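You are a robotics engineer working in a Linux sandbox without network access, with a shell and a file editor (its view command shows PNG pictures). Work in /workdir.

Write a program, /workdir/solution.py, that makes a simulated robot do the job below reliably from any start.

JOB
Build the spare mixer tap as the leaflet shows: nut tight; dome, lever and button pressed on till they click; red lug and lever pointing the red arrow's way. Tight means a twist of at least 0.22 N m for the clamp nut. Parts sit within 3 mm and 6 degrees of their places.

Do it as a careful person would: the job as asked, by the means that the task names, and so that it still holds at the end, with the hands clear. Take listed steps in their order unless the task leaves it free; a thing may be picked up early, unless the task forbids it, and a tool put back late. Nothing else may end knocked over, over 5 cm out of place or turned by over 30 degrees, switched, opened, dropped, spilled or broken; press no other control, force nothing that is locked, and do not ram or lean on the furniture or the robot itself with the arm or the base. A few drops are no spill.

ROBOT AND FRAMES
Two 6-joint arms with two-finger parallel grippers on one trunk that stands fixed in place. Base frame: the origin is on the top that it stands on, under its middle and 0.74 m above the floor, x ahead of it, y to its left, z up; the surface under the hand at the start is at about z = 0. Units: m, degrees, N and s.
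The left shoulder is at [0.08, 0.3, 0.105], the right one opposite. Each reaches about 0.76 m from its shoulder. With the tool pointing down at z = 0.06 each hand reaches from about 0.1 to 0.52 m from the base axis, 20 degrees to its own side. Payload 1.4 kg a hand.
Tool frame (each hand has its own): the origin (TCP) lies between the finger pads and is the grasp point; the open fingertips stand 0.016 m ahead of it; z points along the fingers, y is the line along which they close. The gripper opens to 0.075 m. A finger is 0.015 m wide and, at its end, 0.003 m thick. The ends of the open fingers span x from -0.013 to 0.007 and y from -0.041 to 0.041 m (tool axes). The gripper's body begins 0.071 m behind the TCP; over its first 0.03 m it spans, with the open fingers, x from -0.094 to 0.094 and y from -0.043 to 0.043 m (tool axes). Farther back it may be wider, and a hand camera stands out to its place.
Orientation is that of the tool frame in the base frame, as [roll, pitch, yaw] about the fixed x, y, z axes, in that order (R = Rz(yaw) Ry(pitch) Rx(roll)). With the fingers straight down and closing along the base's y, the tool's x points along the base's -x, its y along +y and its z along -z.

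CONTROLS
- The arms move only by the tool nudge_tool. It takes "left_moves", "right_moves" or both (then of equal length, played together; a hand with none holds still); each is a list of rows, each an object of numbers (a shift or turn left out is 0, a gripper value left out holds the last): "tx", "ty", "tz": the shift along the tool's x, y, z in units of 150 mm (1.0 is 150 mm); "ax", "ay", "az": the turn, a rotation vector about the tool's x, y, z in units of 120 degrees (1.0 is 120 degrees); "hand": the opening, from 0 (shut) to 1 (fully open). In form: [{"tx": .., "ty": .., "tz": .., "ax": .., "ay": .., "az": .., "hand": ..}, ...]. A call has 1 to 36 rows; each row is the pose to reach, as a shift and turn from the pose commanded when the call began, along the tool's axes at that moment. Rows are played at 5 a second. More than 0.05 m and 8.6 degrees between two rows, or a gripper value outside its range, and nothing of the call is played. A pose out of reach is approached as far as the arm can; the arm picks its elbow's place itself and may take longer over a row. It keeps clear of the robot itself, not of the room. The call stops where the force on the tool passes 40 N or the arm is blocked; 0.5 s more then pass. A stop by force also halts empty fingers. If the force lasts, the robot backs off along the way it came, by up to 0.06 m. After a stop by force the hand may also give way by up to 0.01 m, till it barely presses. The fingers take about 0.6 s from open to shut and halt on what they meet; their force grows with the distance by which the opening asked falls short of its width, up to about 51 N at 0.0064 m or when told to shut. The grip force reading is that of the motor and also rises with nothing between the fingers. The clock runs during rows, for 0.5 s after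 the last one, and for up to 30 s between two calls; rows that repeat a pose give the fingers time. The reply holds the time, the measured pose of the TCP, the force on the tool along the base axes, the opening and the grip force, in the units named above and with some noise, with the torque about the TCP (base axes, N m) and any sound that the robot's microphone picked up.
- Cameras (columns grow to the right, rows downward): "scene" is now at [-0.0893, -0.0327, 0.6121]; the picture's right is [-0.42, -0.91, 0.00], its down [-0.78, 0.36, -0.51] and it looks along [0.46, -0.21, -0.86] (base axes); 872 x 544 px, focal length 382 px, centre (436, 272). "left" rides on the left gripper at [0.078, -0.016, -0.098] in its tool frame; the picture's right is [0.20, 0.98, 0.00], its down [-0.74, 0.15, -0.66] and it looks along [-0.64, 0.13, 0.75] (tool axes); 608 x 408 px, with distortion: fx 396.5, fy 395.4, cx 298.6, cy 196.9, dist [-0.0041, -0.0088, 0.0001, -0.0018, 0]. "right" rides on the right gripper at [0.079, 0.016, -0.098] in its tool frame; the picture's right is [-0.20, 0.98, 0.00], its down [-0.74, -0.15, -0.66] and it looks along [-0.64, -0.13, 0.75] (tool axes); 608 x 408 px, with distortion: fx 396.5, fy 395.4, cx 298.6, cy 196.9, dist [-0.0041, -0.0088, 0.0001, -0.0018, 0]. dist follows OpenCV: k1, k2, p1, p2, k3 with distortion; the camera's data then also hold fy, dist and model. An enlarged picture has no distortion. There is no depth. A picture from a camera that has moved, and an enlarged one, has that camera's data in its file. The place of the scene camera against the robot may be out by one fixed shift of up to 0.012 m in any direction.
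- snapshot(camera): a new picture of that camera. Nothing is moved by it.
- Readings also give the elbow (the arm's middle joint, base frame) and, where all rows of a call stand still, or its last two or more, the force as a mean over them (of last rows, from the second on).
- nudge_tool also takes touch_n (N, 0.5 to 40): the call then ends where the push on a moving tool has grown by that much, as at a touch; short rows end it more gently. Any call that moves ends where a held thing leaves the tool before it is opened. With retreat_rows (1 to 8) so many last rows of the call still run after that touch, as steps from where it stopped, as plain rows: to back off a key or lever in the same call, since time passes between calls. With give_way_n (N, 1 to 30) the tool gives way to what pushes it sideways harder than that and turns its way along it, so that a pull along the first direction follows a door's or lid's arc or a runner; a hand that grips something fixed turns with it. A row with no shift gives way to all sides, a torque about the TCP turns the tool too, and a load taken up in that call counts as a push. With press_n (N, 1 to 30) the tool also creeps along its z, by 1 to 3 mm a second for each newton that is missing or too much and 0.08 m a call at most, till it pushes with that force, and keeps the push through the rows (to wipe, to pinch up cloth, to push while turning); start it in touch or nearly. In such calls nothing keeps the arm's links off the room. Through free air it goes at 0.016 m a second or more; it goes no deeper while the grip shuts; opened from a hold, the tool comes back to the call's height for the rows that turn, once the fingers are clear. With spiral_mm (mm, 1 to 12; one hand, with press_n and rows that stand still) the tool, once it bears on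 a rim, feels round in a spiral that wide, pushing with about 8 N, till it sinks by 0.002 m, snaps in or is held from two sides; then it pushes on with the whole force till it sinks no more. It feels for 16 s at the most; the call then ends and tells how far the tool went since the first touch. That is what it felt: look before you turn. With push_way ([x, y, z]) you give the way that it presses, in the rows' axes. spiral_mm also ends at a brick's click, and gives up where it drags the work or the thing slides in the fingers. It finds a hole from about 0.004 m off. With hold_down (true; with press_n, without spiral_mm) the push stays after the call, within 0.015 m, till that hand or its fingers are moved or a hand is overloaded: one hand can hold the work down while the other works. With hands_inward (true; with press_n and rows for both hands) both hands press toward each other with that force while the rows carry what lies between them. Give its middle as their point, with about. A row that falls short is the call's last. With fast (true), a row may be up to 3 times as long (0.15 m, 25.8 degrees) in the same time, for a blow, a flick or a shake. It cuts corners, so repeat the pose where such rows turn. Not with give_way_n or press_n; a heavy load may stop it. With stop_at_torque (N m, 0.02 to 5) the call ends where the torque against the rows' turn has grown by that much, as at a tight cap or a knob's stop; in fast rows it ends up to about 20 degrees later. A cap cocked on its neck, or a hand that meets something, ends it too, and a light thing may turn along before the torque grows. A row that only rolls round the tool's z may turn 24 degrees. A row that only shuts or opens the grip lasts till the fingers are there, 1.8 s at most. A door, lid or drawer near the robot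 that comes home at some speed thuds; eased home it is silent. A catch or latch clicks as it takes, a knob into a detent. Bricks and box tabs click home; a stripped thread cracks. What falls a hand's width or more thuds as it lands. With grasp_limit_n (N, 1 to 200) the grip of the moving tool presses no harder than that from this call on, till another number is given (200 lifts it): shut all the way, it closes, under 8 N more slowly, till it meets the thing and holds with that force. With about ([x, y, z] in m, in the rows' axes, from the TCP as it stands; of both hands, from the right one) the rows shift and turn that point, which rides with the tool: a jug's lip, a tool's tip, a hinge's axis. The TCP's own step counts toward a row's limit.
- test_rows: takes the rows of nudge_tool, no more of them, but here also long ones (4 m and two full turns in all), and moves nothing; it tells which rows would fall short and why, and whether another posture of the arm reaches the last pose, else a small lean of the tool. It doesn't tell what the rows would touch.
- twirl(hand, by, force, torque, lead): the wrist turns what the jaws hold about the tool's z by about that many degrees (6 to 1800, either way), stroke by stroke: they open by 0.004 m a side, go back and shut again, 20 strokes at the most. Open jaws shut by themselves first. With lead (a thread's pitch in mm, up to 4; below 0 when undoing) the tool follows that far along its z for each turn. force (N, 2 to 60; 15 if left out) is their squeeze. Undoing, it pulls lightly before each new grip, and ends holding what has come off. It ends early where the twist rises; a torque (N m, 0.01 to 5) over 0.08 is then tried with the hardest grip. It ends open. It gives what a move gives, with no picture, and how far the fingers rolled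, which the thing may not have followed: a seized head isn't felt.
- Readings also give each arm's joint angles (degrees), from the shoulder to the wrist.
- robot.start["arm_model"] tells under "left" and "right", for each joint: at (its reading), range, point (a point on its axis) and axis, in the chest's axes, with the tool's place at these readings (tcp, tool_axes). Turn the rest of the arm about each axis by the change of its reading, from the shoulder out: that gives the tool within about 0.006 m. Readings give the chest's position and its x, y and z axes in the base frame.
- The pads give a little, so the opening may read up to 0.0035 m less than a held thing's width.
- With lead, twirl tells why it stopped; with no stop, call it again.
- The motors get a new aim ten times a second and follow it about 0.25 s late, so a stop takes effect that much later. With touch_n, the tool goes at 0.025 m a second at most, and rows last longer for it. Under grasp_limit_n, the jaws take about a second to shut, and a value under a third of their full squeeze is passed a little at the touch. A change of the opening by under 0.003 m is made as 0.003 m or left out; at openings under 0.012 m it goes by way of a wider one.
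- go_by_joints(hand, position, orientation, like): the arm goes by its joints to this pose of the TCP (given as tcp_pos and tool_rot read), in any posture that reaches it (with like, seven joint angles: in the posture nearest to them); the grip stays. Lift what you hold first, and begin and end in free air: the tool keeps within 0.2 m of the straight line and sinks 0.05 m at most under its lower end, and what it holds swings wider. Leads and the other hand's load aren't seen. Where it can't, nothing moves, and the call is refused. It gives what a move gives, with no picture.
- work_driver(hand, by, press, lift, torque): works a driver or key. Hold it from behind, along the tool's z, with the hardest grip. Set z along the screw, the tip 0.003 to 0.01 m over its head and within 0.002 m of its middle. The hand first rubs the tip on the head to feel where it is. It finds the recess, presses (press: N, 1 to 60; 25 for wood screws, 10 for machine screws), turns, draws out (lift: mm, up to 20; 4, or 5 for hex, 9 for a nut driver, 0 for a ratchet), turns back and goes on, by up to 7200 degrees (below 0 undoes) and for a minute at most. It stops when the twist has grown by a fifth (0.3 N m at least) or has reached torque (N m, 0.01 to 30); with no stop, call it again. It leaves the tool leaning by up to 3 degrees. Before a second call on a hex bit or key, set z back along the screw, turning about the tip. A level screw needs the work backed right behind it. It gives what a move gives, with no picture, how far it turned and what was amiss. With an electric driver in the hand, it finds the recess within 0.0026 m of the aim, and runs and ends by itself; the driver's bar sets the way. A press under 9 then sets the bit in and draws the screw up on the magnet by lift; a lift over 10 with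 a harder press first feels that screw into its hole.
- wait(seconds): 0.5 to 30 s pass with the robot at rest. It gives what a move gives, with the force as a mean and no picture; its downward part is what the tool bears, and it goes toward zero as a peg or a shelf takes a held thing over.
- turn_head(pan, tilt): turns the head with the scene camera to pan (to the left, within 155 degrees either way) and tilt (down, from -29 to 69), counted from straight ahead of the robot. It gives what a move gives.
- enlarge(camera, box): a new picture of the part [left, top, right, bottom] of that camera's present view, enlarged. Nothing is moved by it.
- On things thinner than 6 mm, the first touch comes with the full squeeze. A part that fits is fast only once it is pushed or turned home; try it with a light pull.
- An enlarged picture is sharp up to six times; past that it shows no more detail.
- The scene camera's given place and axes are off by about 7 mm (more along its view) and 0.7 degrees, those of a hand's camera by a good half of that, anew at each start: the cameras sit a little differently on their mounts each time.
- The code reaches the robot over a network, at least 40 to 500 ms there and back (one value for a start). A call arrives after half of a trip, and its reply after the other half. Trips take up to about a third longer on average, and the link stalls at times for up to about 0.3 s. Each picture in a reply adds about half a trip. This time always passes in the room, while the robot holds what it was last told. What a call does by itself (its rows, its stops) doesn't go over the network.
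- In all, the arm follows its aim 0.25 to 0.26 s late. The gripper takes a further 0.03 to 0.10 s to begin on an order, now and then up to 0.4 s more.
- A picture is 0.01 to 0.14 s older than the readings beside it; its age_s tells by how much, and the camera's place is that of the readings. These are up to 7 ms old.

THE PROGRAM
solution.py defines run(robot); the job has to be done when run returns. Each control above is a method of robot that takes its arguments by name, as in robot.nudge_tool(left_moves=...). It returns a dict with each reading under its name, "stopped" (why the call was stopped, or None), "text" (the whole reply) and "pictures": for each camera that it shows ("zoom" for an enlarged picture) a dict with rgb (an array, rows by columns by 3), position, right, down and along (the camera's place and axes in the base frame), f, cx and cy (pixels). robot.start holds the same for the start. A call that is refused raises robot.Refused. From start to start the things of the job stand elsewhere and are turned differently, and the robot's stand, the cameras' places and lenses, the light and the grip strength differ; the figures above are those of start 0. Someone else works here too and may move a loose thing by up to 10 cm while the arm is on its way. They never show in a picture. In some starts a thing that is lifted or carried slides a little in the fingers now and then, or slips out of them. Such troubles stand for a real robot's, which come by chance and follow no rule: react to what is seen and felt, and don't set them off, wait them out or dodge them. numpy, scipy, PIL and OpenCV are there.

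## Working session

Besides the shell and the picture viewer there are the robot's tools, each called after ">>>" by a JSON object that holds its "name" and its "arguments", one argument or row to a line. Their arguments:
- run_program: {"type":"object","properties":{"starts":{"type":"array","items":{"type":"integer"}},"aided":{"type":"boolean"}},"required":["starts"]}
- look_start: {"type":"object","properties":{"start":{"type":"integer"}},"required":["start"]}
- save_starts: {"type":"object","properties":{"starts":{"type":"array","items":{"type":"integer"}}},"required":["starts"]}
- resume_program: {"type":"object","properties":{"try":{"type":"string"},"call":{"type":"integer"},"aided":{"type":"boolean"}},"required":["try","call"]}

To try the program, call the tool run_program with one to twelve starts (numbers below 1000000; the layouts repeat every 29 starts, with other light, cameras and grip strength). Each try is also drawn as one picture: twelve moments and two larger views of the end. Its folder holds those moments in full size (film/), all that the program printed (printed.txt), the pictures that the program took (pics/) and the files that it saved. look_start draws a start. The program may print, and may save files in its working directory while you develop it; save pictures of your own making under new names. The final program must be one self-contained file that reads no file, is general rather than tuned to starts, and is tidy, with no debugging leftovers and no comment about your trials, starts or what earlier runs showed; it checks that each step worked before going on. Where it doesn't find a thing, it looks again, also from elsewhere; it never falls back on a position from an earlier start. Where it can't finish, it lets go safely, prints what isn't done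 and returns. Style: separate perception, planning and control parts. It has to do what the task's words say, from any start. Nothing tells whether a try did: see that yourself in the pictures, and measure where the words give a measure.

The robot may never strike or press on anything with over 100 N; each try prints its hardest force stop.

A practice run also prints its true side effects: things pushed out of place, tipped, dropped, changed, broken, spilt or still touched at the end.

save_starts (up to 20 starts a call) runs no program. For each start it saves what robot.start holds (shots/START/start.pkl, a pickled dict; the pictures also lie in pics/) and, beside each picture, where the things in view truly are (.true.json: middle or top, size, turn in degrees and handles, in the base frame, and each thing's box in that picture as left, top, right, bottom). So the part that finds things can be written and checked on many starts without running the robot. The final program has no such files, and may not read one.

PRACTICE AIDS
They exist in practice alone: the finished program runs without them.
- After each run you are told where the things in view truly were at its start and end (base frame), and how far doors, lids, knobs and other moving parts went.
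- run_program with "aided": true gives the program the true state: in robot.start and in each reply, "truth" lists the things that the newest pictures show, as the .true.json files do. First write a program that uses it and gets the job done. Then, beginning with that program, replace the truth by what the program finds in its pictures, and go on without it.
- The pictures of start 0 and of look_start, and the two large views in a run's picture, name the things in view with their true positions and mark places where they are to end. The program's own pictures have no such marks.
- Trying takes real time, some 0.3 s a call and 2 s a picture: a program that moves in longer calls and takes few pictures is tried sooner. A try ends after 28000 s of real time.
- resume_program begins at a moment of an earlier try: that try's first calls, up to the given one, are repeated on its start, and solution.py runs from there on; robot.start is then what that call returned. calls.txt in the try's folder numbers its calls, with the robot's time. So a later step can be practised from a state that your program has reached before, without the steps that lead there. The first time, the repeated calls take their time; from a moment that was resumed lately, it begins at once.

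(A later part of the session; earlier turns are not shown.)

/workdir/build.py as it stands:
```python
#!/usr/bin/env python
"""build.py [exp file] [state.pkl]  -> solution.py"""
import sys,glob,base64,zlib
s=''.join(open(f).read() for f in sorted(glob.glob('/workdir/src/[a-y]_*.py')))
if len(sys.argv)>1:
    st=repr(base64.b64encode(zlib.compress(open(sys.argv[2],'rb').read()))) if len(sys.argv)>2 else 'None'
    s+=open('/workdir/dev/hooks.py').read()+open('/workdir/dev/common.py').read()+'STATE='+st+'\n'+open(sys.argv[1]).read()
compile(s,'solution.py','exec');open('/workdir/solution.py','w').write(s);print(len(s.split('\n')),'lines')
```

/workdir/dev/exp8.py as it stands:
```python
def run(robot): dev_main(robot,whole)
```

```bash
cd /workdir; cat src/h_skills.py src/e_locating.py | head -520
```

```text
# ======================================================================================
# CONTROL: the skills from which the job is put together
# ======================================================================================

PITCH, THREAD_RUN = 1.5 * MM, 4 * MM
TIGHT = 0.34


class Worker:
    """The head and the two hands in their room."""

    def __init__(self, robot):
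        self.rig, self.room = Rig(robot), Room()
        self.head = Head(self.rig)
        self.hands = {side: Hand(self.rig, side) for side in ARM_BASES}
        self.room.arms = {side: hand.arm for side, hand in self.hands.items()}

    def space(self, hand, without=()):
        other = self.hands[other_side(hand.side)]
        if other.load is not None:
            other.load.T = other.part()
        return self.room.space(hand.side, [*without, hand.load], other.q())

    def travel(self, hand, goal, opening=None, margin=0.022):
        """Takes a hand and what it holds to these joints by a free way."""
        if np.isnan(goal).any():
            raise Trouble("a pose is out of reach")
        load = hand.load and (hand.load.shape, hand.held)
        corners = self.space(hand).path(hand.goal, goal, max(opening or 0, hand.opening()), load, margin)
        if corners is None:
            raise Trouble("there is no free way")
        hand.through(corners, pace=0.8 if load else 1.0, opening=opening)

    def park(self, but=None):
        for hand in self.hands.values():
            if hand is not but and np.abs(hand.goal - PARKED[hand.side]).max() > 3 * DEG:
                self.travel(hand, PARKED[hand.side])

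    def unfold(self):
        """Draws both hands up and back from where they begin, before anything is known of the room."""
        for hand in self.hands.values():
            hand.through([hand.goal, FOLDED, PARKED[hand.side]])

    def blockers(self, hand, view, without=()):
        """The fingers and the things that may hide something in this view."""
        back = inv(view.T)
        near = [thing for thing in self.room.things if thing not in without and thing is not hand.load
                and norm(thing.middle() - view.T[:3, 3]) < 0.25 + thing.shape.radius]
        return view.fingers + [(thing.shape.mesh, back @ thing.T) for thing in near]

    def calibrate(self, hand):
        """Finds the camera's mount from the fingers, and the arm's true geometry from views of the board."""
        arm, board, views = hand.arm, self.room.board, []
        self.travel(hand, FOLDED)
        for opening in (FULL_OPENING, 0.02):
            hand.fingers(opening)
            views.append((hand.picture(), hand.opening()))
        arm.seen_mount = find_mount(arm.seen_mount, views)
        arm.adopt(arm.x)
        for attempt in range(10):
            if len(arm.sightings) >= 5:
                return
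            goal = next_board_view(self.space(hand), board, hand.goal, attempt)
            self.travel(hand, goal, FULL_OPENING, margin=0.022 if len(arm.sightings) > 1 else 0.05)
            view = hand.picture()
            seen, fit = sight_board(view, board, self.blockers(hand, view, [board]), len(arm.sightings) < 2)
            if fit.support > 0.4 and fit.count > 80:
                arm.learn(hand.q(), seen @ POST_MARK, board.T @ POST_MARK, SIGHTING_WEIGHTS)
        if len(arm.sightings) < 3:
            raise Trouble(f"the {hand.side} camera did not find the board")

    # ---------------------------------------------------------------- taking and setting down

    def look_at(self, hand, thing, reach=0.012):
        """A thing's pose as it shows from close by."""
        view, shape = hand.picture(surroundings(thing.T, thing.shape, reach)), thing.shape
        tilt = 0.05 if shape is SPOUT or tilt_of(thing.T) > 2 * DEG else 0.006
        yaw = {CARTRIDGE: 0.4, LEVER: 0.12, SPOUT: 0.05, GASKET: 0.04, PLATE: 0.04}.get(shape, 1e-4)
        blockers = self.blockers(hand, view, [thing])
        T, fit = best_front(view, PATTERN_OF[shape], [thing.T], [reach / 2, reach / 2, 0.002, tilt, tilt, yaw],
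                            blockers, reach)
        if fit.support < 0.55 and not thing.fitted:
            T, fit = shake(view, shape, T, fit, blockers, reach)
        if fit.support < 0.45:
            thing.lost = not thing.fitted
            raise Missing(f"the {shape.name} is not where it was")
        return T

    def close_on(self, hand, at, width, squeeze):
        """Moves the open fingers in from behind to the tool pose at, and shuts them on something that wide."""
        hand.line(at @ shift(z=-0.7 * BACK_OFF), raised(at, 0.003), pace=0.6, hold=1)
        hand.settle(0.9 * MM, 3 * MM, tries=2)
        balls = hand_ball_centres(at, opened(width))
        touches = min(balls[:, 2].min(), distance(self.room.board.solids()[:1], balls).min()) < 0.003
        hand.line(at, hold=1, push=hand.pressing(-1.5 * touches * UP, apply(at, FINGERTIP)))
        if not touches:
            hand.settle(1.2 * MM, 1.2 * MM, tries=2)
        before = hand.tool()
        if not -0.0045 < hand.fingers(0.0, squeeze) - width < 0.003:
            self.back_off(hand, width)
            raise Trouble("the fingers did not close on the part")
        return before

    def back_off(self, hand, width):
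        """Takes the strain off the arm, opens the fingers and draws them back."""
        hand.line(hand.tool())
        hand.fingers(opened(width))
        hand.line(hand.tool() @ shift(z=-BACK_OFF), pace=0.6)

    def take(self, hand, thing, step, grasp):
        """Picks a thing up with one of the step's grasps, unless it turns out to lie otherwise; tells if it did."""
        grip, width, expected = step.grasps.T[grasp], step.grasps.width[grasp], thing.T
        self.travel(hand, hand.arm.joints(thing.T @ grip @ shift(z=-BACK_OFF)), opened(width))
        thing.T = self.look_at(hand, thing)
        at, lift = thing.T @ grip, self.room.lift(thing)
        if norm(offset(expected, thing.T)[3:]) > 15 * DEG or hand.arm.margin(hand.arm.joints(at)) < 0:
            return False
        hand.held = inv(self.close_on(hand, at, width, step.squeeze)) @ thing.T
        hand.held[1, 3] = inv(grip)[1, 3]
        hand.load, hand.width = thing, hand.opening()
        hand.line(raised(at, lift), pace=0.4, hold=1)
        return True

    def let_go(self, hand):
        thing, hand.load = hand.load, None
        thing.T = hand.part()
        self.back_off(hand, hand.opening())

    def set_down(self, hand, spot):
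        """Puts the held thing on the mat at this pose."""
        shape = hand.load.shape
        self.travel(hand, hand.arm.joints(raised(spot, 0.025) @ inv(hand.held)))
        view = hand.picture(surroundings(hand.part(), shape, 0.012))
        held, fit = locate_held(Sight(view, inv(hand.arm.mount), hand.opening()), shape, hand.held, 0.006)
        if fit.support > 0.45 and hand.arm.margin(hand.arm.joints(spot @ inv(held))) > 0:
            hand.held = held
        self.lower(hand, hand.landing(spot, 0.0))
        self.bear_down(hand, hand.landing(spot, 0.0), 3.0)
        self.let_go(hand)

    def withdraw(self, hand):
        """Gets a hand out of close quarters after a mishap, with what it still holds."""
        hand.line(hand.tool(), pace=0.5)
        if hand.load is not None:
            hand.load.T = hand.part()
            rise = self.room.lift(hand.load) if self.room.on_tap(hand.load.T) else 0.05 - hand.load.T[2, 3]
            goals = [raised(hand.tool(), rise * share) for share in (1, 0.7, 0.4) if rise > 0]
        elif self.space(hand).gaps(hand.q(), opened(hand.opening())).min() < 0.012:
            hand.fingers(opened(hand.opening()))
            goals = [hand.tool() @ shift(z=-BACK_OFF * share) for share in (1, 0.7, 0.4)]
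        else:
            goals = []
        for goal in goals:
            if hand.arm.margin(hand.arm.joints(goal)) > -1 * DEG:
                return hand.line(goal, pace=0.3)

    # ---------------------------------------------------------------- fitting

    def post_witness(self, hand, height):
        """Brings the other hand to where its camera sees this one's work at that height on the tap."""
        witness, eye = self.hands[other_side(hand.side)], self.head if hand.load.shape is SPOUT else hand
        q = witness_view(self.space(witness), witness.goal, self.room.space(hand.side, [hand.load]), hand.q(),
                         apply(self.room.board.T, (0, 0, height)), eye.camera()[:3, 3])
        if q is not None:
            self.travel(witness, q, FULL_OPENING, margin=0.03)
        return [] if q is None else [witness]

    def look_at_fit(self, hand, height, reach, witnesses=()):
        """Measures the held part against the tap; returns the board's pose as it shows from here, or None."""
        tool, shape = hand.tool(), hand.load.shape

        def around(size):
            return np.vstack([apply(tool @ hand.held, (0, 0, min(shape.top, 0.04) / 2)) + size * CORNERS,
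                              apply(self.room.board.T, (0, 0, height - 0.02)) + size * CORNERS])

        own = around(0.05 if shape in (GASKET, PLATE) else 0.03 + reach)
        views = [self.head.picture(np.vstack([own, apply(tool @ hand.held, shape.skin)])) if shape is SPOUT
                 else hand.picture(own)] + [witness.picture(around(0.045)) for witness in witnesses]
        board, held = locate_fit(views, self.room.board.T, self.room.tap_mesh(), height, shape, tool, hand.held,
                                 hand.opening(), reach)
        if held is not None:
            hand.held = held
        return board if held is not None else None

    def hover(self, hand, step, witnessed):
        """Brings the held part exactly over its place; returns the part's pose at home."""
        board, yaw, found, witnesses = self.room.board.T, None, 0, []
        for look in range(7):
            costs = fitting_costs(self.room.space(hand.side, [hand.load]), step, self.room.board.T,
                                  inv(hand.held)[None], np.array([hand.opening()]), 1 * DEG)[0]
            if not np.isfinite(costs.min()):
                raise Awkward(f"the {step.shape.name} cannot be fitted as it is held")
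            if yaw is None or costs[yaw] > costs.min() + 4:
                yaw, found, witnesses = costs.argmin(), 0, []
                above = shift(z=step.entry + HOVER) @ turn_z(step.yaws[yaw])
                q = hand.arm.joints(np.array([raised(board, more) @ above @ inv(hand.held) for more in (0.012, 0.006, 0)]))
                self.park(but=hand)
                self.travel(hand, q[np.argmax(hand.arm.margin(q) >= min(2 * DEG, hand.arm.margin(q).max()))])
            if witnessed and found == 1:
                witnesses = self.post_witness(hand, step.entry)
            seen = self.look_at_fit(hand, step.entry, (0.003 if found else 0.005) * (1 + look // 3), witnesses)
            if seen is None:
                seen = self.look_at_fit(hand, step.entry, 0.012, witnesses)
            if seen is None:
                raise Missing(f"the {step.shape.name} and the tap do not show together")
            board, found = seen, found + 1
            miss = offset(hand.part(), board @ above)
            if found > 1 and norm(miss[:2]) < (0.6 + 0.2 * found) * MM and norm(miss[3:]) < (0.6 + 0.2 * found) * DEG:
                return board @ shift(z=step.home) @ turn_z(step.yaws[yaw])
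            if hand.arm.margin(hand.arm.joints(board @ above @ inv(hand.held))) > 0:
                hand.line(board @ above @ inv(hand.held), pace=0.5, hold=1)
                hand.settle(0.6 * MM, 3 * MM, point=hand.held[:3, 3], tries=2)
        raise Trouble(f"the {step.shape.name} could not be lined up")

    @staticmethod
    def lower(hand, T):
        """Lowers the held part toward the pose T; tells by how much it stays above it."""
        hand.line(T @ inv(hand.held), pace=0.25, hold=1)
        return hand.part()[2, 3] - T[2, 3]

    @staticmethod
    def bear_down(hand, T, force):
        """Pushes the held part straight down from where it sticks above the pose T; tells by how much it stays
        above T."""
        at = raised(T, max(0.0, hand.part()[2, 3] - T[2, 3]))
        hand.line(at @ inv(hand.held), pace=0.25, hold=1, push=hand.pressing(-force * UP, at[:3, 3]))
        return hand.part()[2, 3] - T[2, 3]

    @staticmethod
    def feel_round(hand, T, turns_, rock, swing):
        """Moves the part, as it is pushed down, in a spiral round the pose T, rocking it and swinging it about
        its axis, till it sinks; tells if it did."""
        at = raised(T, hand.part()[2, 3] - T[2, 3])
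        for turn in range(turns_):
            poses = [moved(at, np.r_[0.2 * MM * a * np.array([math.cos(a), math.sin(a), 0]), min(1, a / 9) * np.array(
                [rock * math.cos(1.4 * a), rock * math.sin(1.4 * a), swing * math.sin(0.75 * a)])])
                     for a in np.linspace(turn, turn + 1, 25) * 2 * math.pi]
            hand.follow(hand.arm.joints(np.array(poses) @ inv(hand.held)), hand.push, rows=8 + 3 * turn)
            if hand.part()[2, 3] < at[2, 3] - 0.002:
                return True
        return False

    def slide_on(self, hand, step, home):
        """Leads the held part over each narrow place down to its home, and gives that as it was felt; where the
        part jams it is lifted off again."""
        def felt():
            return pose(np.r_[hand.part()[:2, 3], home[2, 3]], home[:3, :3])

        sleeve, last = step.shape is SPOUT, hand.landing(home, home[2, 3])[2, 3] - home[2, 3]
        swing = step.keyed * (2.5 if step.shape.radius > 0.1 else 6) * DEG
        self.lower(hand, raised(home, step.entry + 0.003 - step.home))
        hand.settle(0.5 * MM, 3 * MM, point=hand.held[:3, 3], tries=2)
        for height in (*step.stages, step.home):
            rise, allowed = max(height - step.home, last), 0.004 if step.crown or height > step.home else 0.0028
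            lag, forces = self.lower(hand, raised(home, rise)), [2.5, 5.5]
            guided = hand.part()[2, 3] - home[2, 3] < step.entry - step.home - 0.006
            if sleeve and guided:
                home = felt()
            while lag > allowed and forces:
                before, lag = lag, self.bear_down(hand, raised(home, rise), forces[0])
                if lag > max(allowed, before - 0.0015):
                    if self.feel_round(hand, home, 3 if guided or sleeve else 5, 1.5 * DEG * sleeve, swing):
                        home = felt()
                    else:
                        forces.pop(0)
                    lag = hand.part()[2, 3] - home[2, 3] - rise
            if lag > allowed:
                self.lower(hand, raised(home, step.entry + HOVER - step.home))
                raise Trouble(f"the {step.shape.name} did not slide on")
        self.bear_down(hand, raised(home, last), 2.5)
        return home

    def press(self, hand, point, clicks):
        """Presses down at a point, harder and harder, till it clicks or the fingers slide; tells if it clicked."""
        at = hand.tool()
        for force in PRESS_FORCES:
            push = hand.pressing(-force * UP, point)
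            asked = hand.command(hand.goal, push)
            if self.rig.clicks > clicks or hand.tool()[2, 3] < at[2, 3] - 0.011 \
                    or joint_margin(asked) < -1.5 * DEG or lag_of(hand.goal, asked) > MOST_LAG:
                break
            hand.follow(hand.goal[None], push, pace=0.35, hold=1)
        hand.line(hand.tool(), pace=0.5)
        return self.rig.clicks > clicks

    def press_on_top(self, thing, step):
        """Presses a part that sits on the tap with the fingertips; tells if it clicked."""
        self.park()
        (cost, at), hand = min(((plan_press(self.space(hand, [thing]), thing.T, step), hand)
                                for hand in self.hands.values()), key=lambda plan: plan[0][0])
        if not np.isfinite(cost):
            raise Trouble(f"the {step.shape.name} cannot be reached from above")
        self.travel(hand, hand.arm.joints(raised(at, 0.025)), 0.03)
        at = self.look_at(hand, thing, 0.004) @ inv(thing.T) @ at
        hand.line(raised(at, 0.005), pace=0.4, hold=1, opening=step.crown[1] * MM)
        hand.settle(0.6 * MM, 2 * MM)
        hand.line(at, pace=0.15, hold=1, push=hand.pressing(-3 * UP, apply(at, FINGERTIP)))
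        clicked = self.press(hand, apply(at, FINGERTIP), self.rig.clicks)
        hand.line(raised(at, 0.025), pace=0.5)
        return clicked

    # ---------------------------------------------------------------- turning

    def tighten(self, nut, step):
        """Runs the nut down stroke by stroke and draws it tight."""
        (grasp, span), hand = max(((plan_stroke(self.space(hand, [nut]), nut.T, step.grasps), hand)
                                   for hand in self.hands.values()), key=lambda plan: plan[0][1])
        if span < 30 * DEG:
            raise Trouble("the nut cannot be turned")
        grip, width = step.grasps.T[grasp], step.grasps.width[grasp]
        self.park(but=hand)
        self.travel(hand, hand.arm.joints(nut.T @ grip @ shift(z=-BACK_OFF)), opened(width))
        T = self.look_at(hand, nut, 0.004)
        T = pose(T[:3, 3], nut.T[:3, :3])
        self.close_on(hand, T @ grip, width, step.squeeze)
        angles = np.linspace(0, span - 6 * DEG, 30)
        for _ in range(math.ceil(1700 * DEG / angles[-1])):
            sink = np.minimum(angles * PITCH / (2 * math.pi), max(0.0, T[2, 3] - step.home + 0.005))
            arc = hand.arm.joints(np.array([raised(T, -dz) @ turn_z(-a) @ grip for a, dz in zip(angles, sink)]))
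            try:
                hand.follow(arc, hand.pressing(-3 * UP, T[:3, 3]), stop_at_torque=0.2)
            except Stopped:
                if self.draw_tight(hand, T[:3, 3]):
                    self.back_off(hand, width)
                    return
            T = raised(T, -sink[np.abs(arc - hand.q()).sum(1).argmin()])
            hand.fingers(width + 0.012)
            back = hand.arm.joints(np.array([T @ turn_z(-a) @ grip for a in angles]))
            hand.follow(back[np.abs(back - hand.q()).sum(1).argmin()::-1], hold=1)
            hand.fingers(0.0, step.squeeze)
        self.back_off(hand, width)
        raise Trouble("the nut did not get tight")

    @staticmethod
    def draw_tight(hand, axis):
        """With the hardest grip turns slowly on about an upright axis; tells whether the twist got high enough."""
        hand.fingers(0.0, 60)
        start, best = hand.tool(), 0.0
        for angle in np.arange(3, 40, 2) * DEG:
            ahead = pose(axis) @ turn_z(-angle) @ pose(-axis) @ start
            if hand.arm.margin(hand.arm.joints(ahead)) < 0 or best > TIGHT or (angle > 12 * DEG and best < 0.12):
                break
            hand.line(ahead, pace=0.2, hold=2)
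            best = max(best, min(hand.reading("moment")[2], -(hand.miss()[5] + 0.7 * DEG) * JOINT_STIFFNESS[5]))
        return best > TIGHT

    def swivel(self, spout, step, yaw):
        """Leads the spout round by its pipe toward a yaw, as far as one grasp can take it; tells if it arrived."""
        grasps = step.grasps
        plans = [(*plan_swivel(self.space(hand, [spout]), arc, grasps.T, grasps.width, grasps.cost / 3), hand, arc)
                 for arc in list(swivel_arcs(self.room, spout, yaw))[:1] for hand in self.hands.values()]
        merit, grasp, count, hand, arc = max(plans, key=lambda plan: plan[0], default=(-np.inf,) + (None,) * 4)
        if not np.isfinite(merit):
            raise Trouble("the spout cannot be swivelled")
        grip, width = grasps.T[grasp], grasps.width[grasp]
        self.park(but=hand)
        self.travel(hand, hand.arm.joints(arc[0] @ grip @ shift(z=-BACK_OFF)), opened(width))
        self.close_on(hand, arc[0] @ grip, width, 15)
        hand.line(*(arc[1:count] @ grip), pace=0.5, hold=1)
        hand.settle(1.0 * MM, 5 * MM, tries=2)
        spout.T = arc[count - 1]
        self.back_off(hand, width)
        return count == len(arc)


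# ======================================================================================
# PERCEPTION: exact poses of the fingers, the tap and the parts in a hand camera's view
# ======================================================================================

POST_MARK = shift(z=0.08)


def best_of(fits):
    return max(fits, key=lambda fit: fit.count * fit.support)


def find_mount(told, views):
    """Pose of a hand's camera in its tool frame, from (view, opening) pairs that show the fingers."""
    fingers = [(view, fingers_at(opening)) for view, opening in views]

    def scene(count):
        return lambda x: [(view, mesh, inv(moved(told, x))) for view, mesh in fingers[:count]]

    spread = [0.004] * 3 + [0.006] * 3
    rough = best_of(Fit(scene(1), spread, start=[0, 0, depth, 0, 0, 0]).slide(24).settle(12)
                    for depth in (-0.004, 0, 0.004))
    fine = Fit(scene(len(fingers)), spread, start=rough.x).settle(8)
    return moved(told, fine.x) if fine.support > 0.3 else told


def sight_board(view, board, blockers, rough):
    """The board's pose in the camera's frame and the fit, where the camera's own pose is in doubt."""
    guess = inv(view.T) @ board.T

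    def scene(x):
        return [(view, BOARD.mesh, twist(x) @ guess)]

    spread = [0.008] * 3 + [0.04] * 3
    fit = best_of(Fit(scene, spread, blockers, start=[0, 0, 0, 0, 0, roll]).slide(95 if rough else 30).settle(10)
                  for roll in ((-0.08, -0.04, 0, 0.04, 0.08) if rough else (-0.02, 0.02)))
    return twist(fit.x) @ guess, fit


def locate(view, mesh, T, spread, blockers, reach, turns_=(0,)):
    """Pose of a thing that lies within about reach of T, and the fit; turns_ are yaws to start from."""
    back = inv(view.T)
    pixels = reach * view.focal[0] / norm(T[:3, 3] - view.T[:3, 3])

    def scene(x):
        return [(view, mesh, back @ moved(T, x))]

    fit = best_of(Fit(scene, spread, blockers, start=[0, 0, 0, 0, 0, yaw]).slide(pixels).settle(max(6, pixels / 4))
                  for yaw in turns_)
    return moved(T, fit.x), fit


def surroundings(T, shape, reach):
    """Points that span the part of a thing near its axis, and some room round it."""
    near = shape.skin[np.linalg.norm(shape.skin[:, :2], axis=1) < 0.075]
    return (apply(T, near)[:, None] + np.vstack([np.eye(3), -np.eye(3)]) * reach).reshape(-1, 3)


class Sight:
    """A view of a hand: the tool's pose in the camera's frame, and what may hide the part in its fingers."""

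    def __init__(self, view, tool, opening, blockers=()):
        self.view, self.tool, self.blockers = view, tool, [(fingers_at(opening), tool), *blockers]


def slid(held, x):
    """The pose in the tool's frame of a part that has moved between the pads."""
    pivot = pose(FINGERTIP * 0.6)
    return pivot @ twist(x) @ inv(pivot) @ held


def locate_held(sight, shape, held, reach):
    """Pose in the tool's frame of a part between the fingers, and the fit."""
    pixels = reach * sight.view.focal[0] / norm(sight.tool[:3, 3])
    spread = [0.003, 0.002, 0.003, 0.06, 0.12, 0.06] if shape is SPOUT else [reach / 2, 0.0005, reach / 2, 0.02, 0.12, 0.03]

    def fit_from(swing):
        return Fit(lambda x: [(sight.view, shape.mesh, sight.tool @ slid(held, x))], spread, sight.blockers,
                   [0, 0, 0, 0, swing, 0]).slide(pixels).settle(max(6, pixels / 2))

    fit = fit_from(0)
    if fit.support < 0.85:
        swings = (-0.2, -0.12, -0.06, 0.06, 0.12, 0.2) + ((-0.4, -0.3, 0.3, 0.4) if fit.support < 0.6 else ())
        fit = best_of([fit, *map(fit_from, swings)])
    return slid(held, fit.x), fit


def triangulate(first, second, shape, held):
    """The same from two views, where the first has left in doubt the part's yaw and how far it is beyond the tap;
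    also gives the shift of the hand (in its own frame) that makes up for the latter."""
    ray, axis = unit(held[:3, 3] - inv(first.tool)[:3, 3]), held[:3, 2]

    def fit_from(depth, yaw):
        return Fit(lambda x: [(first.view, shape.mesh, first.tool @ slid(held, x[:6])),
                              (second.view, shape.mesh, second.tool @ pose(x[6] * ray) @ slid(held, x[:6]))],
                   [0.002] * 3 + [0.05] * 3 + [0.005], {sight.view: sight.blockers for sight in (first, second)},
                   np.r_[0, 0, 0, yaw * axis, depth]).settle(6)

    fit = best_of(fit_from(k * (0.003 if shape is SPOUT else 0.0016), 0) for k in range(-3, 4))
    if shape in (LEVER, CARTRIDGE):
        fit = best_of([fit] + [fit_from(fit.x[6], yaw) for yaw in (-0.12, -0.06, 0.06, 0.12)])
    return slid(held, fit.x[:6]), fit.x[6] * ray, fit


def locate_tap(view, board, tap, height, blockers, reach):
    """The board's pose as the tap shows round that height in a view, and the fit."""
    back, mark = inv(view.T), board @ shift(z=height)
    pixels = reach * view.focal[0] / norm(mark[:3, 3] - view.T[:3, 3])
    fit = Fit(lambda x: [(view, tap, back @ moved(mark, x) @ shift(z=-height))], [0.3 * reach] * 3 + [0.004] * 3,
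              view.fingers + [(mesh, back @ T) for mesh, T in blockers]).slide(pixels).settle(max(6, pixels / 2))
    return moved(mark, fit.x) @ shift(z=-height), fit


def locate_fit(views, board, tap, height, shape, tool, held, opening, reach):
    """The board's pose as it shows in the first view, and a held part's pose in the tool's frame as it shows
    against the tap in all of them; the latter is None unless both are found."""
    def tap_in(view, hand, part, within):
        return locate_tap(view, board, tap, height, [(fingers_at(opening), hand), (shape.mesh, hand @ part)], within)

    def sight(view, shown):
        return Sight(view, inv(view.T) @ shown @ inv(seen) @ tool, opening,
                     view.fingers + [(tap, inv(view.T) @ shown)])

    seen, tap_fit = tap_in(views[0], tool, held, reach)
    found, part_fit = locate_held(sight(views[0], seen), shape, held, reach * (3 if shape is SPOUT else 1))
    if norm(offset(held, found)[:3]) > 1.5 * MM:
        seen, tap_fit = tap_in(views[0], tool, found, reach)
    if part_fit.support < 0.45 or tap_fit.support < 0.3:
        return seen, None
    for view in views[1:]:
        shown, tap_fit = tap_in(view, board @ inv(seen) @ tool, found, 0.009)
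        if tap_fit.support > 0.35:
            better, beyond, fit = triangulate(sight(views[0], seen), sight(view, shown), shape, found)
            if fit.supports[0] > 0.7 * part_fit.support and fit.supports[1] > 0.4 and fit.hits[1].sum() > 25:
                seen, found = pose(-tool[:3, :3] @ beyond) @ seen, better
    return seen, found


def locate_on_tap(view, board, tap, shape, homes, swing, blockers):
    """A part's pose in the board's frame, starting from each of several, and the share of its outline found."""
    back = inv(view.T)
    body = Fit(lambda x: [(view, tap, back @ shift(*x) @ board)], [0.0015] * 3,
               blockers + [(shape.mesh, back @ board @ homes[0])]).slide(14).settle(6)
    where, found = back @ shift(*body.x) @ board, []
    for T in homes:
        fit = Fit(lambda x: [(view, shape.mesh, where @ moved(T, x))], [0.0004, 0.0004, 0.002, 0.015, 0.015, swing],
                  blockers + [(tap, where)]).settle(7)
        found.append((moved(T, fit.x), fit))
    return max(found, key=lambda pair: pair[1].count * pair[1].support)
```

```bash
cd /workdir; python build.py dev/exp8.py; python -c "import ast;ast.parse(open('solution.py').read())"; wc solution.py
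```

```text
3068 lines
  3067  19452 161005 solution.py
```

>>> {"name": "run_program", "arguments": {
  "starts": [72,75,76,78,83,85,86,82,81,87,62,73],
  "aided": true
}}

```text
start 72: the program ran to its end; ended at 988 s after 506 calls; force stops 0; side effects: none; picture: runs/024_start72/film.png
truly, at the start (base frame, m): mixer tap body middle [0.318, 0.235, 0.064], turned 86.0 degrees; deck gasket middle [0.359, 0.493, 0.016], turned 11.0 degrees; deck plate middle [0.341, 0.583, 0.02], turned 11.0 degrees; bearing ring middle [0.458, 0.087, 0.004], turned 58.0 degrees; swivel spout middle [0.52, -0.087, 0.077], turned 10.0 degrees; bearing ring middle [0.222, -0.243, 0.004], turned -101.0 degrees; tap cartridge middle [0.426, -0.034, 0.026], turned 85.0 degrees; clamp nut middle [0.136, -0.043, 0.009], turned 7.0 degrees; dome cover middle [0.146, 0.037, 0.013], turned 42.0 degrees; steel lever middle [0.108, -0.13, 0.017], turned -159.0 degrees; lever button middle [0.214, 0.028, 0.005], turned 150.0 degrees; leaflet middle [0.604, 0.27, 0.133], turned -90.0 degrees; plate rest middle [0.35, 0.538, 0.007], turned -79.0 degrees; spout stand middle [0.519, -0.081, 0.029], turned -80.0 degrees
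truly, at the end (base frame, m): mixer tap body middle [0.318, 0.235, 0.064], turned 86.0 degrees; deck gasket middle [0.317, 0.236, 0.043], turned -94.0 degrees; deck plate middle [0.317, 0.235, 0.051], turned -94.0 degrees; bearing ring middle [0.318, 0.235, 0.06], turned 10.0 degrees; swivel spout middle [0.404, 0.23, 0.125], turned 87.0 degrees; bearing ring middle [0.318, 0.235, 0.11], turned -35.0 degrees; tap cartridge middle [0.32, 0.235, 0.131], turned 81.0 degrees; dome cover middle [0.318, 0.235, 0.127], turned 98.0 degrees; steel lever middle [0.343, 0.233, 0.159], turned 85.0 degrees; lever button middle [0.318, 0.235, 0.169], turned -165.0 degrees
done 10 124 feel bear False | 128 feel bear False | 129 bearing ring did not slide on. | 154 feel bear True | 424 feel leve True | 427 feel leve True | 506 The tap is built.

start 75: the program ran to its end; ended at 855 s after 498 calls; force stops 0; side effects: none; picture: runs/024_start75/film.png
truly, at the start (base frame, m): mixer tap body middle [0.245, 0.022, 0.064], turned 141.0 degrees; deck gasket middle [0.319, 0.293, 0.016], turned 20.0 degrees; deck plate middle [0.287, 0.379, 0.02], turned 20.0 degrees; bearing ring middle [0.295, -0.194, 0.004], turned 174.0 degrees; swivel spout middle [0.567, -0.328, 0.048], turned -164.0 degrees; bearing ring middle [0.304, -0.337, 0.004], turned -135.0 degrees; tap cartridge middle [0.2, -0.244, 0.026], turned 157.0 degrees; clamp nut middle [0.387, -0.233, 0.009], turned -96.0 degrees; dome cover middle [0.311, -0.452, 0.013], turned -98.0 degrees; steel lever middle [0.39, -0.326, 0.017], turned -174.0 degrees; lever button middle [0.132, -0.201, 0.005], turned -136.0 degrees; plate rest middle [0.303, 0.336, 0.007], turned -70.0 degrees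; spout stand middle [0.519, -0.301, 0.029], turned -92.0 degrees; leaflet middle [0.582, 0.122, 0.133], turned -85.0 degrees
truly, at the end (base frame, m): mixer tap body middle [0.245, 0.022, 0.064], turned 141.0 degrees; deck gasket middle [0.245, 0.023, 0.043], turned -39.0 degrees; deck plate middle [0.245, 0.022, 0.051], turned -39.0 degrees; bearing ring middle [0.245, 0.022, 0.06], turned -163.0 degrees; swivel spout middle [0.3, 0.089, 0.125], turned 141.0 degrees; bearing ring middle [0.245, 0.022, 0.11], turned -76.0 degrees; tap cartridge middle [0.246, 0.023, 0.131], turned 143.0 degrees; clamp nut middle [0.245, 0.022, 0.126], turned -49.0 degrees; dome cover middle [0.245, 0.022, 0.127], turned -5.0 degrees; steel lever middle [0.261, 0.042, 0.159], turned 141.0 degrees; lever button middle [0.245, 0.022, 0.169], turned -55.0 degrees
done 10 72 feel gask True | 149 spout and the tap do not show together. | 160 spout and the tap do not show together. | 498 The tap is built.

start 76: the program ran to its end; ended at 1041 s after 553 calls; force stops 0; side effects: none; picture: runs/024_start76/film.png
truly, at the start (base frame, m): mixer tap body middle [0.311, 0.197, 0.064], turned -95.0 degrees; deck gasket middle [0.229, 0.466, 0.016], turned -21.0 degrees; deck plate middle [0.262, 0.551, 0.02], turned -21.0 degrees; bearing ring middle [0.23, -0.153, 0.004], turned 110.0 degrees; swivel spout middle [0.481, -0.118, 0.077], turned -24.0 degrees; bearing ring middle [0.351, -0.048, 0.004], turned 61.0 degrees; tap cartridge middle [0.484, 0.087, 0.026], turned -88.0 degrees; clamp nut middle [0.358, -0.251, 0.009], turned 89.0 degrees; dome cover middle [0.314, -0.146, 0.013], turned -143.0 degrees; steel lever middle [0.144, -0.068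, 0.017], turned -90.0 degrees; lever button middle [0.067, 0.154, 0.005], turned 156.0 degrees; leaflet middle [0.555, 0.352, 0.133], turned -87.0 degrees; spout stand middle [0.483, -0.112, 0.029], turned -114.0 degrees; plate rest middle [0.245, 0.508, 0.007], turned -111.0 degrees
truly, at the end (base frame, m): mixer tap body middle [0.311, 0.196, 0.064], turned -95.0 degrees; deck gasket middle [0.31, 0.197, 0.043], turned -94.0 degrees; deck plate middle [0.311, 0.197, 0.051], turned -94.0 degrees; bearing ring middle [0.311, 0.196, 0.11], turned -172.0 degrees; swivel spout middle [0.225, 0.203, 0.125], turned -95.0 degrees; bearing ring middle [0.311, 0.196, 0.06], turned 40.0 degrees; tap cartridge middle [0.31, 0.197, 0.131], turned -95.0 degrees; dome cover middle [0.311, 0.196, 0.127], turned -147.0 degrees; steel lever middle [0.286, 0.199, 0.159], turned -95.0 degrees; lever button middle [0.311, 0.197, 0.169], turned 171.0 degrees; leaflet middle [0.555, 0.352, 0.133], turned -87.0 degrees
done 10 106 feel deck True | 314 clamp nut slipped out of the fingers. | 496 button cannot be fitted as it is held. | 553 The tap is built.

start 78: the program ran to its end; ended at 1049 s after 532 calls; force stops 0; side effects: none; picture: runs/024_start78/film.png
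truly, at the start (base frame, m): mixer tap body middle [0.233, 0.055, 0.064], turned -5.0 degrees; deck gasket middle [0.271, 0.276, 0.016], turned -14.0 degrees; deck plate middle [0.293, 0.365, 0.02], turned -14.0 degrees; bearing ring middle [0.382, -0.348, 0.004], turned -125.0 degrees; swivel spout middle [0.474, -0.312, 0.077], turned -3.0 degrees; bearing ring middle [0.113, -0.436, 0.004], turned -86.0 degrees; tap cartridge middle [0.211, -0.363, 0.026], turned 47.0 degrees; clamp nut middle [0.411, -0.116, 0.009], turned -73.0 degrees; dome cover middle [0.374, -0.26, 0.013], turned -159.0 degrees; steel lever middle [0.243, -0.106, 0.017], turned -97.0 degrees; lever button middle [0.289, -0.183, 0.005], turned 81.0 degrees; spout stand middle [0.474, -0.305, 0.029], turned -93.0 degrees; plate rest middle [0.282, 0.321, 0.007], turned -104.0 degrees; leaflet middle [0.571, 0.093, 0.133], turned -91.0 degrees
truly, at the end (base frame, m): mixer tap body middle [0.233, 0.055, 0.064], turned -5.0 degrees; deck gasket middle [0.233, 0.056, 0.043], turned 176.0 degrees; deck plate middle [0.233, 0.056, 0.051], turned -4.0 degrees; bearing ring middle [0.233, 0.056, 0.06], turned -136.0 degrees; swivel spout middle [0.228, -0.031, 0.125], turned -3.0 degrees; bearing ring middle [0.233, 0.055, 0.11], turned 12.0 degrees; dome cover middle [0.233, 0.055, 0.127], turned -93.0 degrees; steel lever middle [0.231, 0.031, 0.159], turned -5.0 degrees; lever button middle [0.233, 0.056, 0.169], turned 117.0 degrees
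done 10 209 feel spou True | 213 feel spou True | 257 feel bear True | 322 clamp nut is not where it was. | 532 The tap is built.

start 83: the program ran to its end; ended at 1326 s after 649 calls; force stops 0; side effects: none; picture: runs/024_start83/film.png
truly, at the start (base frame, m): mixer tap body middle [0.308, -0.183, 0.064], turned -86.0 degrees; deck gasket middle [0.276, 0.07, 0.016], turned 25.0 degrees; deck plate middle [0.236, 0.154, 0.02], turned 25.0 degrees; bearing ring middle [0.138, -0.217, 0.004], turned -11.0 degrees; swivel spout middle [0.503, -0.518, 0.077], turned -7.0 degrees; bearing ring middle [0.255, -0.399, 0.004], turned -138.0 degrees; tap cartridge middle [0.26, -0.656, 0.026], turned -61.0 degrees; clamp nut middle [0.445, -0.138, 0.009], turned -69.0 degrees; dome cover middle [0.156, -0.418, 0.013], turned 69.0 degrees; steel lever middle [0.364, -0.484, 0.017], turned -148.0 degrees; lever button middle [0.201, -0.624, 0.005], turned -66.0 degrees; plate rest middle [0.256, 0.112, 0.007], turned -65.0 degrees
truly, at the end (base frame, m): mixer tap body middle [0.308, -0.183, 0.064], turned -86.0 degrees; deck gasket middle [0.307, -0.184, 0.043], turned 94.0 degrees; deck plate middle [0.308, -0.183, 0.051], turned 94.0 degrees; bearing ring middle [0.307, -0.184, 0.11], turned -65.0 degrees; swivel spout middle [0.221, -0.19, 0.125], turned -86.0 degrees; bearing ring middle [0.308, -0.184, 0.06], turned -23.0 degrees; dome cover middle [0.308, -0.183, 0.127], turned 73.0 degrees; steel lever middle [0.282, -0.185, 0.159], turned -86.0 degrees; lever button middle [0.307, -0.184, 0.169], turned 28.0 degrees
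done 10 167 feel deck True | 261 bearing ring is not where it was. | 331 bearing ring was not found. | 522 dome cannot be taken where it lies. | 560 lever is not where it was. | 649 The tap is built.

start 85: the program ran to its end; ended at 772 s after 464 calls; force stops 0; side effects: none; picture: runs/024_start85/film.png
truly, at the start (base frame, m): mixer tap body middle [0.33, 0.197, 0.064], turned -95.0 degrees; deck gasket middle [0.246, 0.436, 0.016], turned -15.0 degrees; deck plate middle [0.27, 0.525, 0.02], turned -15.0 degrees; bearing ring middle [0.15, 0.177, 0.004], turned -87.0 degrees; swivel spout middle [0.47, -0.255, 0.023], turned 87.0 degrees; bearing ring middle [0.091, 0.062, 0.004], turned 140.0 degrees; tap cartridge middle [0.467, 0.174, 0.026], turned -43.0 degrees; clamp nut middle [0.367, -0.071, 0.009], turned -83.0 degrees; dome cover middle [0.395, -0.16, 0.013], turned -65.0 degrees; steel lever middle [0.166, -0.227, 0.017], turned -163.0 degrees; lever button middle [0.321, -0.134, 0.005], turned 52.0 degrees; leaflet middle [0.602, 0.265, 0.133], turned -90.0 degrees; spout stand middle [0.488, -0.12, 0.029], turned -90.0 degrees; plate rest middle [0.258, 0.481, 0.007], turned -105.0 degrees
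truly, at the end (base frame, m): mixer tap body middle [0.33, 0.197, 0.064], turned -95.0 degrees; deck gasket middle [0.331, 0.197, 0.043], turned -95.0 degrees; deck plate middle [0.33, 0.197, 0.051], turned -95.0 degrees; bearing ring middle [0.33, 0.196, 0.06], turned -117.0 degrees; swivel spout middle [0.244, 0.204, 0.125], turned -95.0 degrees; bearing ring middle [0.33, 0.197, 0.11], turned 177.0 degrees; tap cartridge middle [0.329, 0.197, 0.131], turned -95.0 degrees; clamp nut middle [0.33, 0.197, 0.126], turned -92.0 degrees; dome cover middle [0.33, 0.197, 0.127], turned -90.0 degrees; steel lever middle [0.305, 0.199, 0.159], turned -94.0 degrees; lever button middle [0.33, 0.197, 0.169], turned 66.0 degrees
done 10 98 feel deck True | 464 The tap is built.

start 86: the program ran to its end; ended at 967 s after 495 calls; force stops 0; side effects: none; picture: runs/024_start86/film.png
truly, at the start (base frame, m): mixer tap body middle [0.308, 0.118, 0.064], turned -88.0 degrees; deck gasket middle [0.264, 0.379, 0.016], turned -19.0 degrees; deck plate middle [0.294, 0.466, 0.02], turned -19.0 degrees; bearing ring middle [0.449, 0.122, 0.004], turned -176.0 degrees; swivel spout middle [0.511, -0.219, 0.077], turned -21.0 degrees; bearing ring middle [0.222, -0.285, 0.004], turned 108.0 degrees; tap cartridge middle [0.091, 0.009, 0.026], turned -30.0 degrees; clamp nut middle [0.392, -0.14, 0.009], turned 124.0 degrees; dome cover middle [0.318, -0.276, 0.013], turned 69.0 degrees; steel lever middle [0.279, -0.365, 0.017], turned 81.0 degrees; lever button middle [0.466, -0.062, 0.005], turned -25.0 degrees; spout stand middle [0.513, -0.213, 0.029], turned -111.0 degrees; plate rest middle [0.279, 0.423, 0.007], turned -109.0 degrees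; leaflet middle [0.595, 0.16, 0.133], turned -88.0 degrees
truly, at the end (base frame, m): mixer tap body middle [0.308, 0.118, 0.064], turned -88.0 degrees; deck gasket middle [0.308, 0.119, 0.043], turned -88.0 degrees; deck plate middle [0.309, 0.118, 0.051], turned -88.0 degrees; bearing ring middle [0.308, 0.118, 0.06], turned 147.0 degrees; swivel spout middle [0.222, 0.117, 0.125], turned -89.0 degrees; bearing ring middle [0.308, 0.119, 0.11], turned -119.0 degrees; tap cartridge middle [0.306, 0.119, 0.131], turned -88.0 degrees; dome cover middle [0.308, 0.118, 0.127], turned 129.0 degrees; steel lever middle [0.283, 0.118, 0.159], turned -88.0 degrees; lever button middle [0.308, 0.119, 0.169], turned -14.0 degrees
done 10 103 feel deck True | 495 The tap is built.

start 82: the program ran to its end; ended at 993 s after 622 calls; force stops 0; side effects: none; picture: runs/024_start82/film.png
truly, at the start (base frame, m): mixer tap body middle [0.32, 0.121, 0.064], turned 94.0 degrees; deck gasket middle [0.357, 0.384, 0.016], turned -16.0 degrees; deck plate middle [0.382, 0.472, 0.02], turned -16.0 degrees; bearing ring middle [0.307, -0.294, 0.004], turned -164.0 degrees; swivel spout middle [0.468, -0.307, 0.023], turned -29.0 degrees; bearing ring middle [0.46, 0.075, 0.004], turned -19.0 degrees; tap cartridge middle [0.185, 0.181, 0.026], turned 105.0 degrees; clamp nut middle [0.116, 0.023, 0.009], turned 92.0 degrees; dome cover middle [0.278, -0.098, 0.013], turned -102.0 degrees; steel lever middle [0.147, -0.167, 0.017], turned -81.0 degrees; lever button middle [0.12, 0.134, 0.005], turned -176.0 degrees; spout stand middle [0.437, -0.223, 0.029], turned -93.0 degrees; plate rest middle [0.369, 0.428, 0.007], turned -106.0 degrees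; leaflet middle [0.604, 0.17, 0.133], turned -90.0 degrees
truly, at the end (base frame, m): mixer tap body middle [0.349, 0.201, 0.064], turned 96.0 degrees; deck gasket middle [0.348, 0.202, 0.043], turned -84.0 degrees; deck plate middle [0.348, 0.201, 0.051], turned -84.0 degrees; bearing ring middle [0.349, 0.201, 0.11], turned -105.0 degrees; swivel spout middle [0.435, 0.211, 0.125], turned 96.0 degrees; bearing ring middle [0.349, 0.201, 0.06], turned 20.0 degrees; tap cartridge middle [0.35, 0.202, 0.131], turned 92.0 degrees; clamp nut middle [0.349, 0.201, 0.126], turned -163.0 degrees; dome cover middle [0.349, 0.201, 0.127], turned -77.0 degrees; steel lever middle [0.374, 0.204, 0.159], turned 96.0 degrees; lever button middle [0.349, 0.202, 0.169], turned -180.0 degrees
done 10 63 gasket slipped out of the fingers. | 120 deck plate does not sit right. | 152 feel deck True | 320 feel cart True | 324 feel cart True | 331 cartridge does not sit right. | 369 feel cart True | 509 feel leve True | 516 left arm was stopped: out of reach. | 548 feel leve True | 622 The tap is built.

start 81: the program ran to its end; ended at 892 s after 489 calls; force stops 0; side effects: none; picture: runs/024_start81/film.png
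truly, at the start (base frame, m): mixer tap body middle [0.315, 0.107, 0.064], turned -99.0 degrees; deck gasket middle [0.246, 0.382, 0.016], turned 2.0 degrees; deck plate middle [0.243, 0.474, 0.02], turned 2.0 degrees; bearing ring middle [0.163, -0.119, 0.004], turned 99.0 degrees; swivel spout middle [0.441, -0.218, 0.077], turned -1.0 degrees; bearing ring middle [0.332, -0.387, 0.004], turned 180.0 degrees; tap cartridge middle [0.091, -0.017, 0.026], turned 18.0 degrees; clamp nut middle [0.328, -0.271, 0.009], turned -54.0 degrees; dome cover middle [0.069, -0.105, 0.013], turned 67.0 degrees; steel lever middle [0.187, -0.302, 0.017], turned -93.0 degrees; lever button middle [0.568, -0.169, 0.005], turned -175.0 degrees; spout stand middle [0.441, -0.212, 0.029], turned -91.0 degrees; leaflet middle [0.575, 0.228, 0.133], turned -89.0 degrees; plate rest middle [0.244, 0.428, 0.007], turned -88.0 degrees
truly, at the end (base frame, m): mixer tap body middle [0.315, 0.107, 0.064], turned -99.0 degrees; deck gasket middle [0.315, 0.107, 0.043], turned 81.0 degrees; deck plate middle [0.315, 0.108, 0.051], turned -100.0 degrees; bearing ring middle [0.315, 0.107, 0.06], turned 148.0 degrees; swivel spout middle [0.229, 0.12, 0.125], turned -98.0 degrees; bearing ring middle [0.314, 0.108, 0.11], turned -128.0 degrees; clamp nut middle [0.315, 0.107, 0.126], turned -15.0 degrees; dome cover middle [0.315, 0.107, 0.127], turned 127.0 degrees; steel lever middle [0.29, 0.111, 0.159], turned -98.0 degrees; lever button middle [0.315, 0.107, 0.169], turned -135.0 degrees
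done 10 103 feel deck True | 122 bearing ring slipped out of the fingers. | 489 The tap is built.

start 87: the program ran to its end; ended at 909 s after 494 calls; force stops 0; side effects: none; picture: runs/024_start87/film.png
truly, at the start (base frame, m): mixer tap body middle [0.318, -0.182, 0.064], turned -88.0 degrees; deck gasket middle [0.238, 0.066, 0.016], turned -3.0 degrees; deck plate middle [0.242, 0.158, 0.02], turned -3.0 degrees; swivel spout middle [0.42, -0.645, 0.023], turned 26.0 degrees; bearing ring middle [0.244, -0.691, 0.004], turned -87.0 degrees; tap cartridge middle [0.639, -0.425, 0.026], turned -30.0 degrees; clamp nut middle [0.324, -0.392, 0.009], turned 35.0 degrees; dome cover middle [0.253, -0.532, 0.013], turned -77.0 degrees; steel lever middle [0.117, -0.549, 0.017], turned -99.0 degrees; lever button middle [0.159, -0.207, 0.005], turned -44.0 degrees; spout stand middle [0.453, -0.495, 0.029], turned -90.0 degrees; leaflet middle [0.539, -0.115, 0.133], turned -94.0 degrees; plate rest middle [0.24, 0.112, 0.007], turned -93.0 degrees
truly, at the end (base frame, m): mixer tap body middle [0.318, -0.182, 0.064], turned -88.0 degrees; deck gasket middle [0.317, -0.181, 0.043], turned -88.0 degrees; deck plate middle [0.318, -0.182, 0.051], turned 92.0 degrees; bearing ring middle [0.318, -0.182, 0.11], turned -98.0 degrees; swivel spout middle [0.232, -0.184, 0.125], turned -88.0 degrees; bearing ring middle [0.318, -0.182, 0.06], turned 95.0 degrees; dome cover middle [0.318, -0.182, 0.127], turned -4.0 degrees; steel lever middle [0.293, -0.183, 0.159], turned -88.0 degrees; lever button middle [0.318, -0.182, 0.169], turned -170.0 degrees
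done 10 432 button cannot be fitted as it is held. | 494 The tap is built.

start 62: the program ran to its end; ended at 751 s after 436 calls; force stops 0; side effects: none; picture: runs/024_start62/film.png
truly, at the start (base frame, m): mixer tap body middle [0.31, 0.16, 0.064], turned -90.0 degrees; deck gasket middle [0.334, 0.416, 0.016], turned 4.0 degrees; deck plate middle [0.328, 0.508, 0.02], turned 4.0 degrees; bearing ring middle [0.559, -0.167, 0.004], turned -162.0 degrees; swivel spout middle [0.432, -0.342, 0.021], turned 14.0 degrees; bearing ring middle [0.127, 0.059, 0.004], turned -69.0 degrees; tap cartridge middle [0.163, 0.155, 0.026], turned -81.0 degrees; clamp nut middle [0.6, -0.045, 0.009], turned -143.0 degrees; dome cover middle [0.454, 0.035, 0.013], turned 0.0 degrees; steel lever middle [0.168, -0.124, 0.017], turned 177.0 degrees; lever button middle [0.354, -0.101, 0.005], turned 177.0 degrees; spout stand middle [0.433, -0.199, 0.029], turned -98.0 degrees; plate rest middle [0.331, 0.462, 0.007], turned -86.0 degrees; leaflet middle [0.604, 0.22, 0.133], turned -90.0 degrees
truly, at the end (base frame, m): mixer tap body middle [0.31, 0.16, 0.064], turned -90.0 degrees; deck gasket middle [0.31, 0.16, 0.043], turned -90.0 degrees; deck plate middle [0.31, 0.16, 0.051], turned -90.0 degrees; bearing ring middle [0.31, 0.16, 0.11], turned -144.0 degrees; swivel spout middle [0.224, 0.16, 0.125], turned -90.0 degrees; bearing ring middle [0.31, 0.16, 0.06], turned -93.0 degrees; tap cartridge middle [0.308, 0.16, 0.131], turned -91.0 degrees; clamp nut middle [0.31, 0.16, 0.126], turned -167.0 degrees; dome cover middle [0.31, 0.16, 0.127], turned 30.0 degrees; steel lever middle [0.285, 0.16, 0.159], turned -90.0 degrees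; lever button middle [0.31, 0.16, 0.169], turned -163.0 degrees
done 10 101 feel deck True | 132 feel bear False | 372 feel leve True | 436 The tap is built.

start 73: the program ran to its end; ended at 842 s after 474 calls; force stops 0; side effects: none; picture: runs/024_start73/film.png
truly, at the start (base frame, m): mixer tap body middle [0.306, 0.028, 0.064], turned -92.0 degrees; deck gasket middle [0.324, 0.274, 0.016], turned -6.0 degrees; deck plate middle [0.334, 0.365, 0.02], turned -6.0 degrees; bearing ring middle [0.204, -0.205, 0.004], turned -103.0 degrees; swivel spout middle [0.62, -0.302, 0.023], turned 31.0 degrees; bearing ring middle [0.235, -0.39, 0.004], turned -79.0 degrees; tap cartridge middle [0.444, -0.052, 0.026], turned 168.0 degrees; clamp nut middle [0.338, -0.225, 0.009], turned -111.0 degrees; dome cover middle [0.346, -0.375, 0.013], turned 127.0 degrees; steel lever middle [0.069, -0.097, 0.017], turned -37.0 degrees; lever button middle [0.14, -0.179, 0.005], turned -62.0 degrees; plate rest middle [0.329, 0.319, 0.007], turned -96.0 degrees; spout stand middle [0.523, -0.304, 0.029], turned -76.0 degrees; leaflet middle [0.59, 0.142, 0.133], turned -89.0 degrees
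truly, at the end (base frame, m): mixer tap body middle [0.306, 0.028, 0.064], turned -92.0 degrees; deck gasket middle [0.306, 0.028, 0.043], turned -92.0 degrees; deck plate middle [0.306, 0.029, 0.051], turned -92.0 degrees; bearing ring middle [0.306, 0.028, 0.06], turned -86.0 degrees; swivel spout middle [0.219, 0.03, 0.125], turned -91.0 degrees; bearing ring middle [0.306, 0.028, 0.11], turned 35.0 degrees; clamp nut middle [0.306, 0.028, 0.126], turned -97.0 degrees; dome cover middle [0.306, 0.028, 0.127], turned -164.0 degrees; steel lever middle [0.281, 0.029, 0.159], turned -93.0 degrees; lever button middle [0.306, 0.028, 0.169], turned -43.0 degrees
done 10 125 feel bear True | 143 spout slipped out of the fingers. | 474 The tap is built.
```

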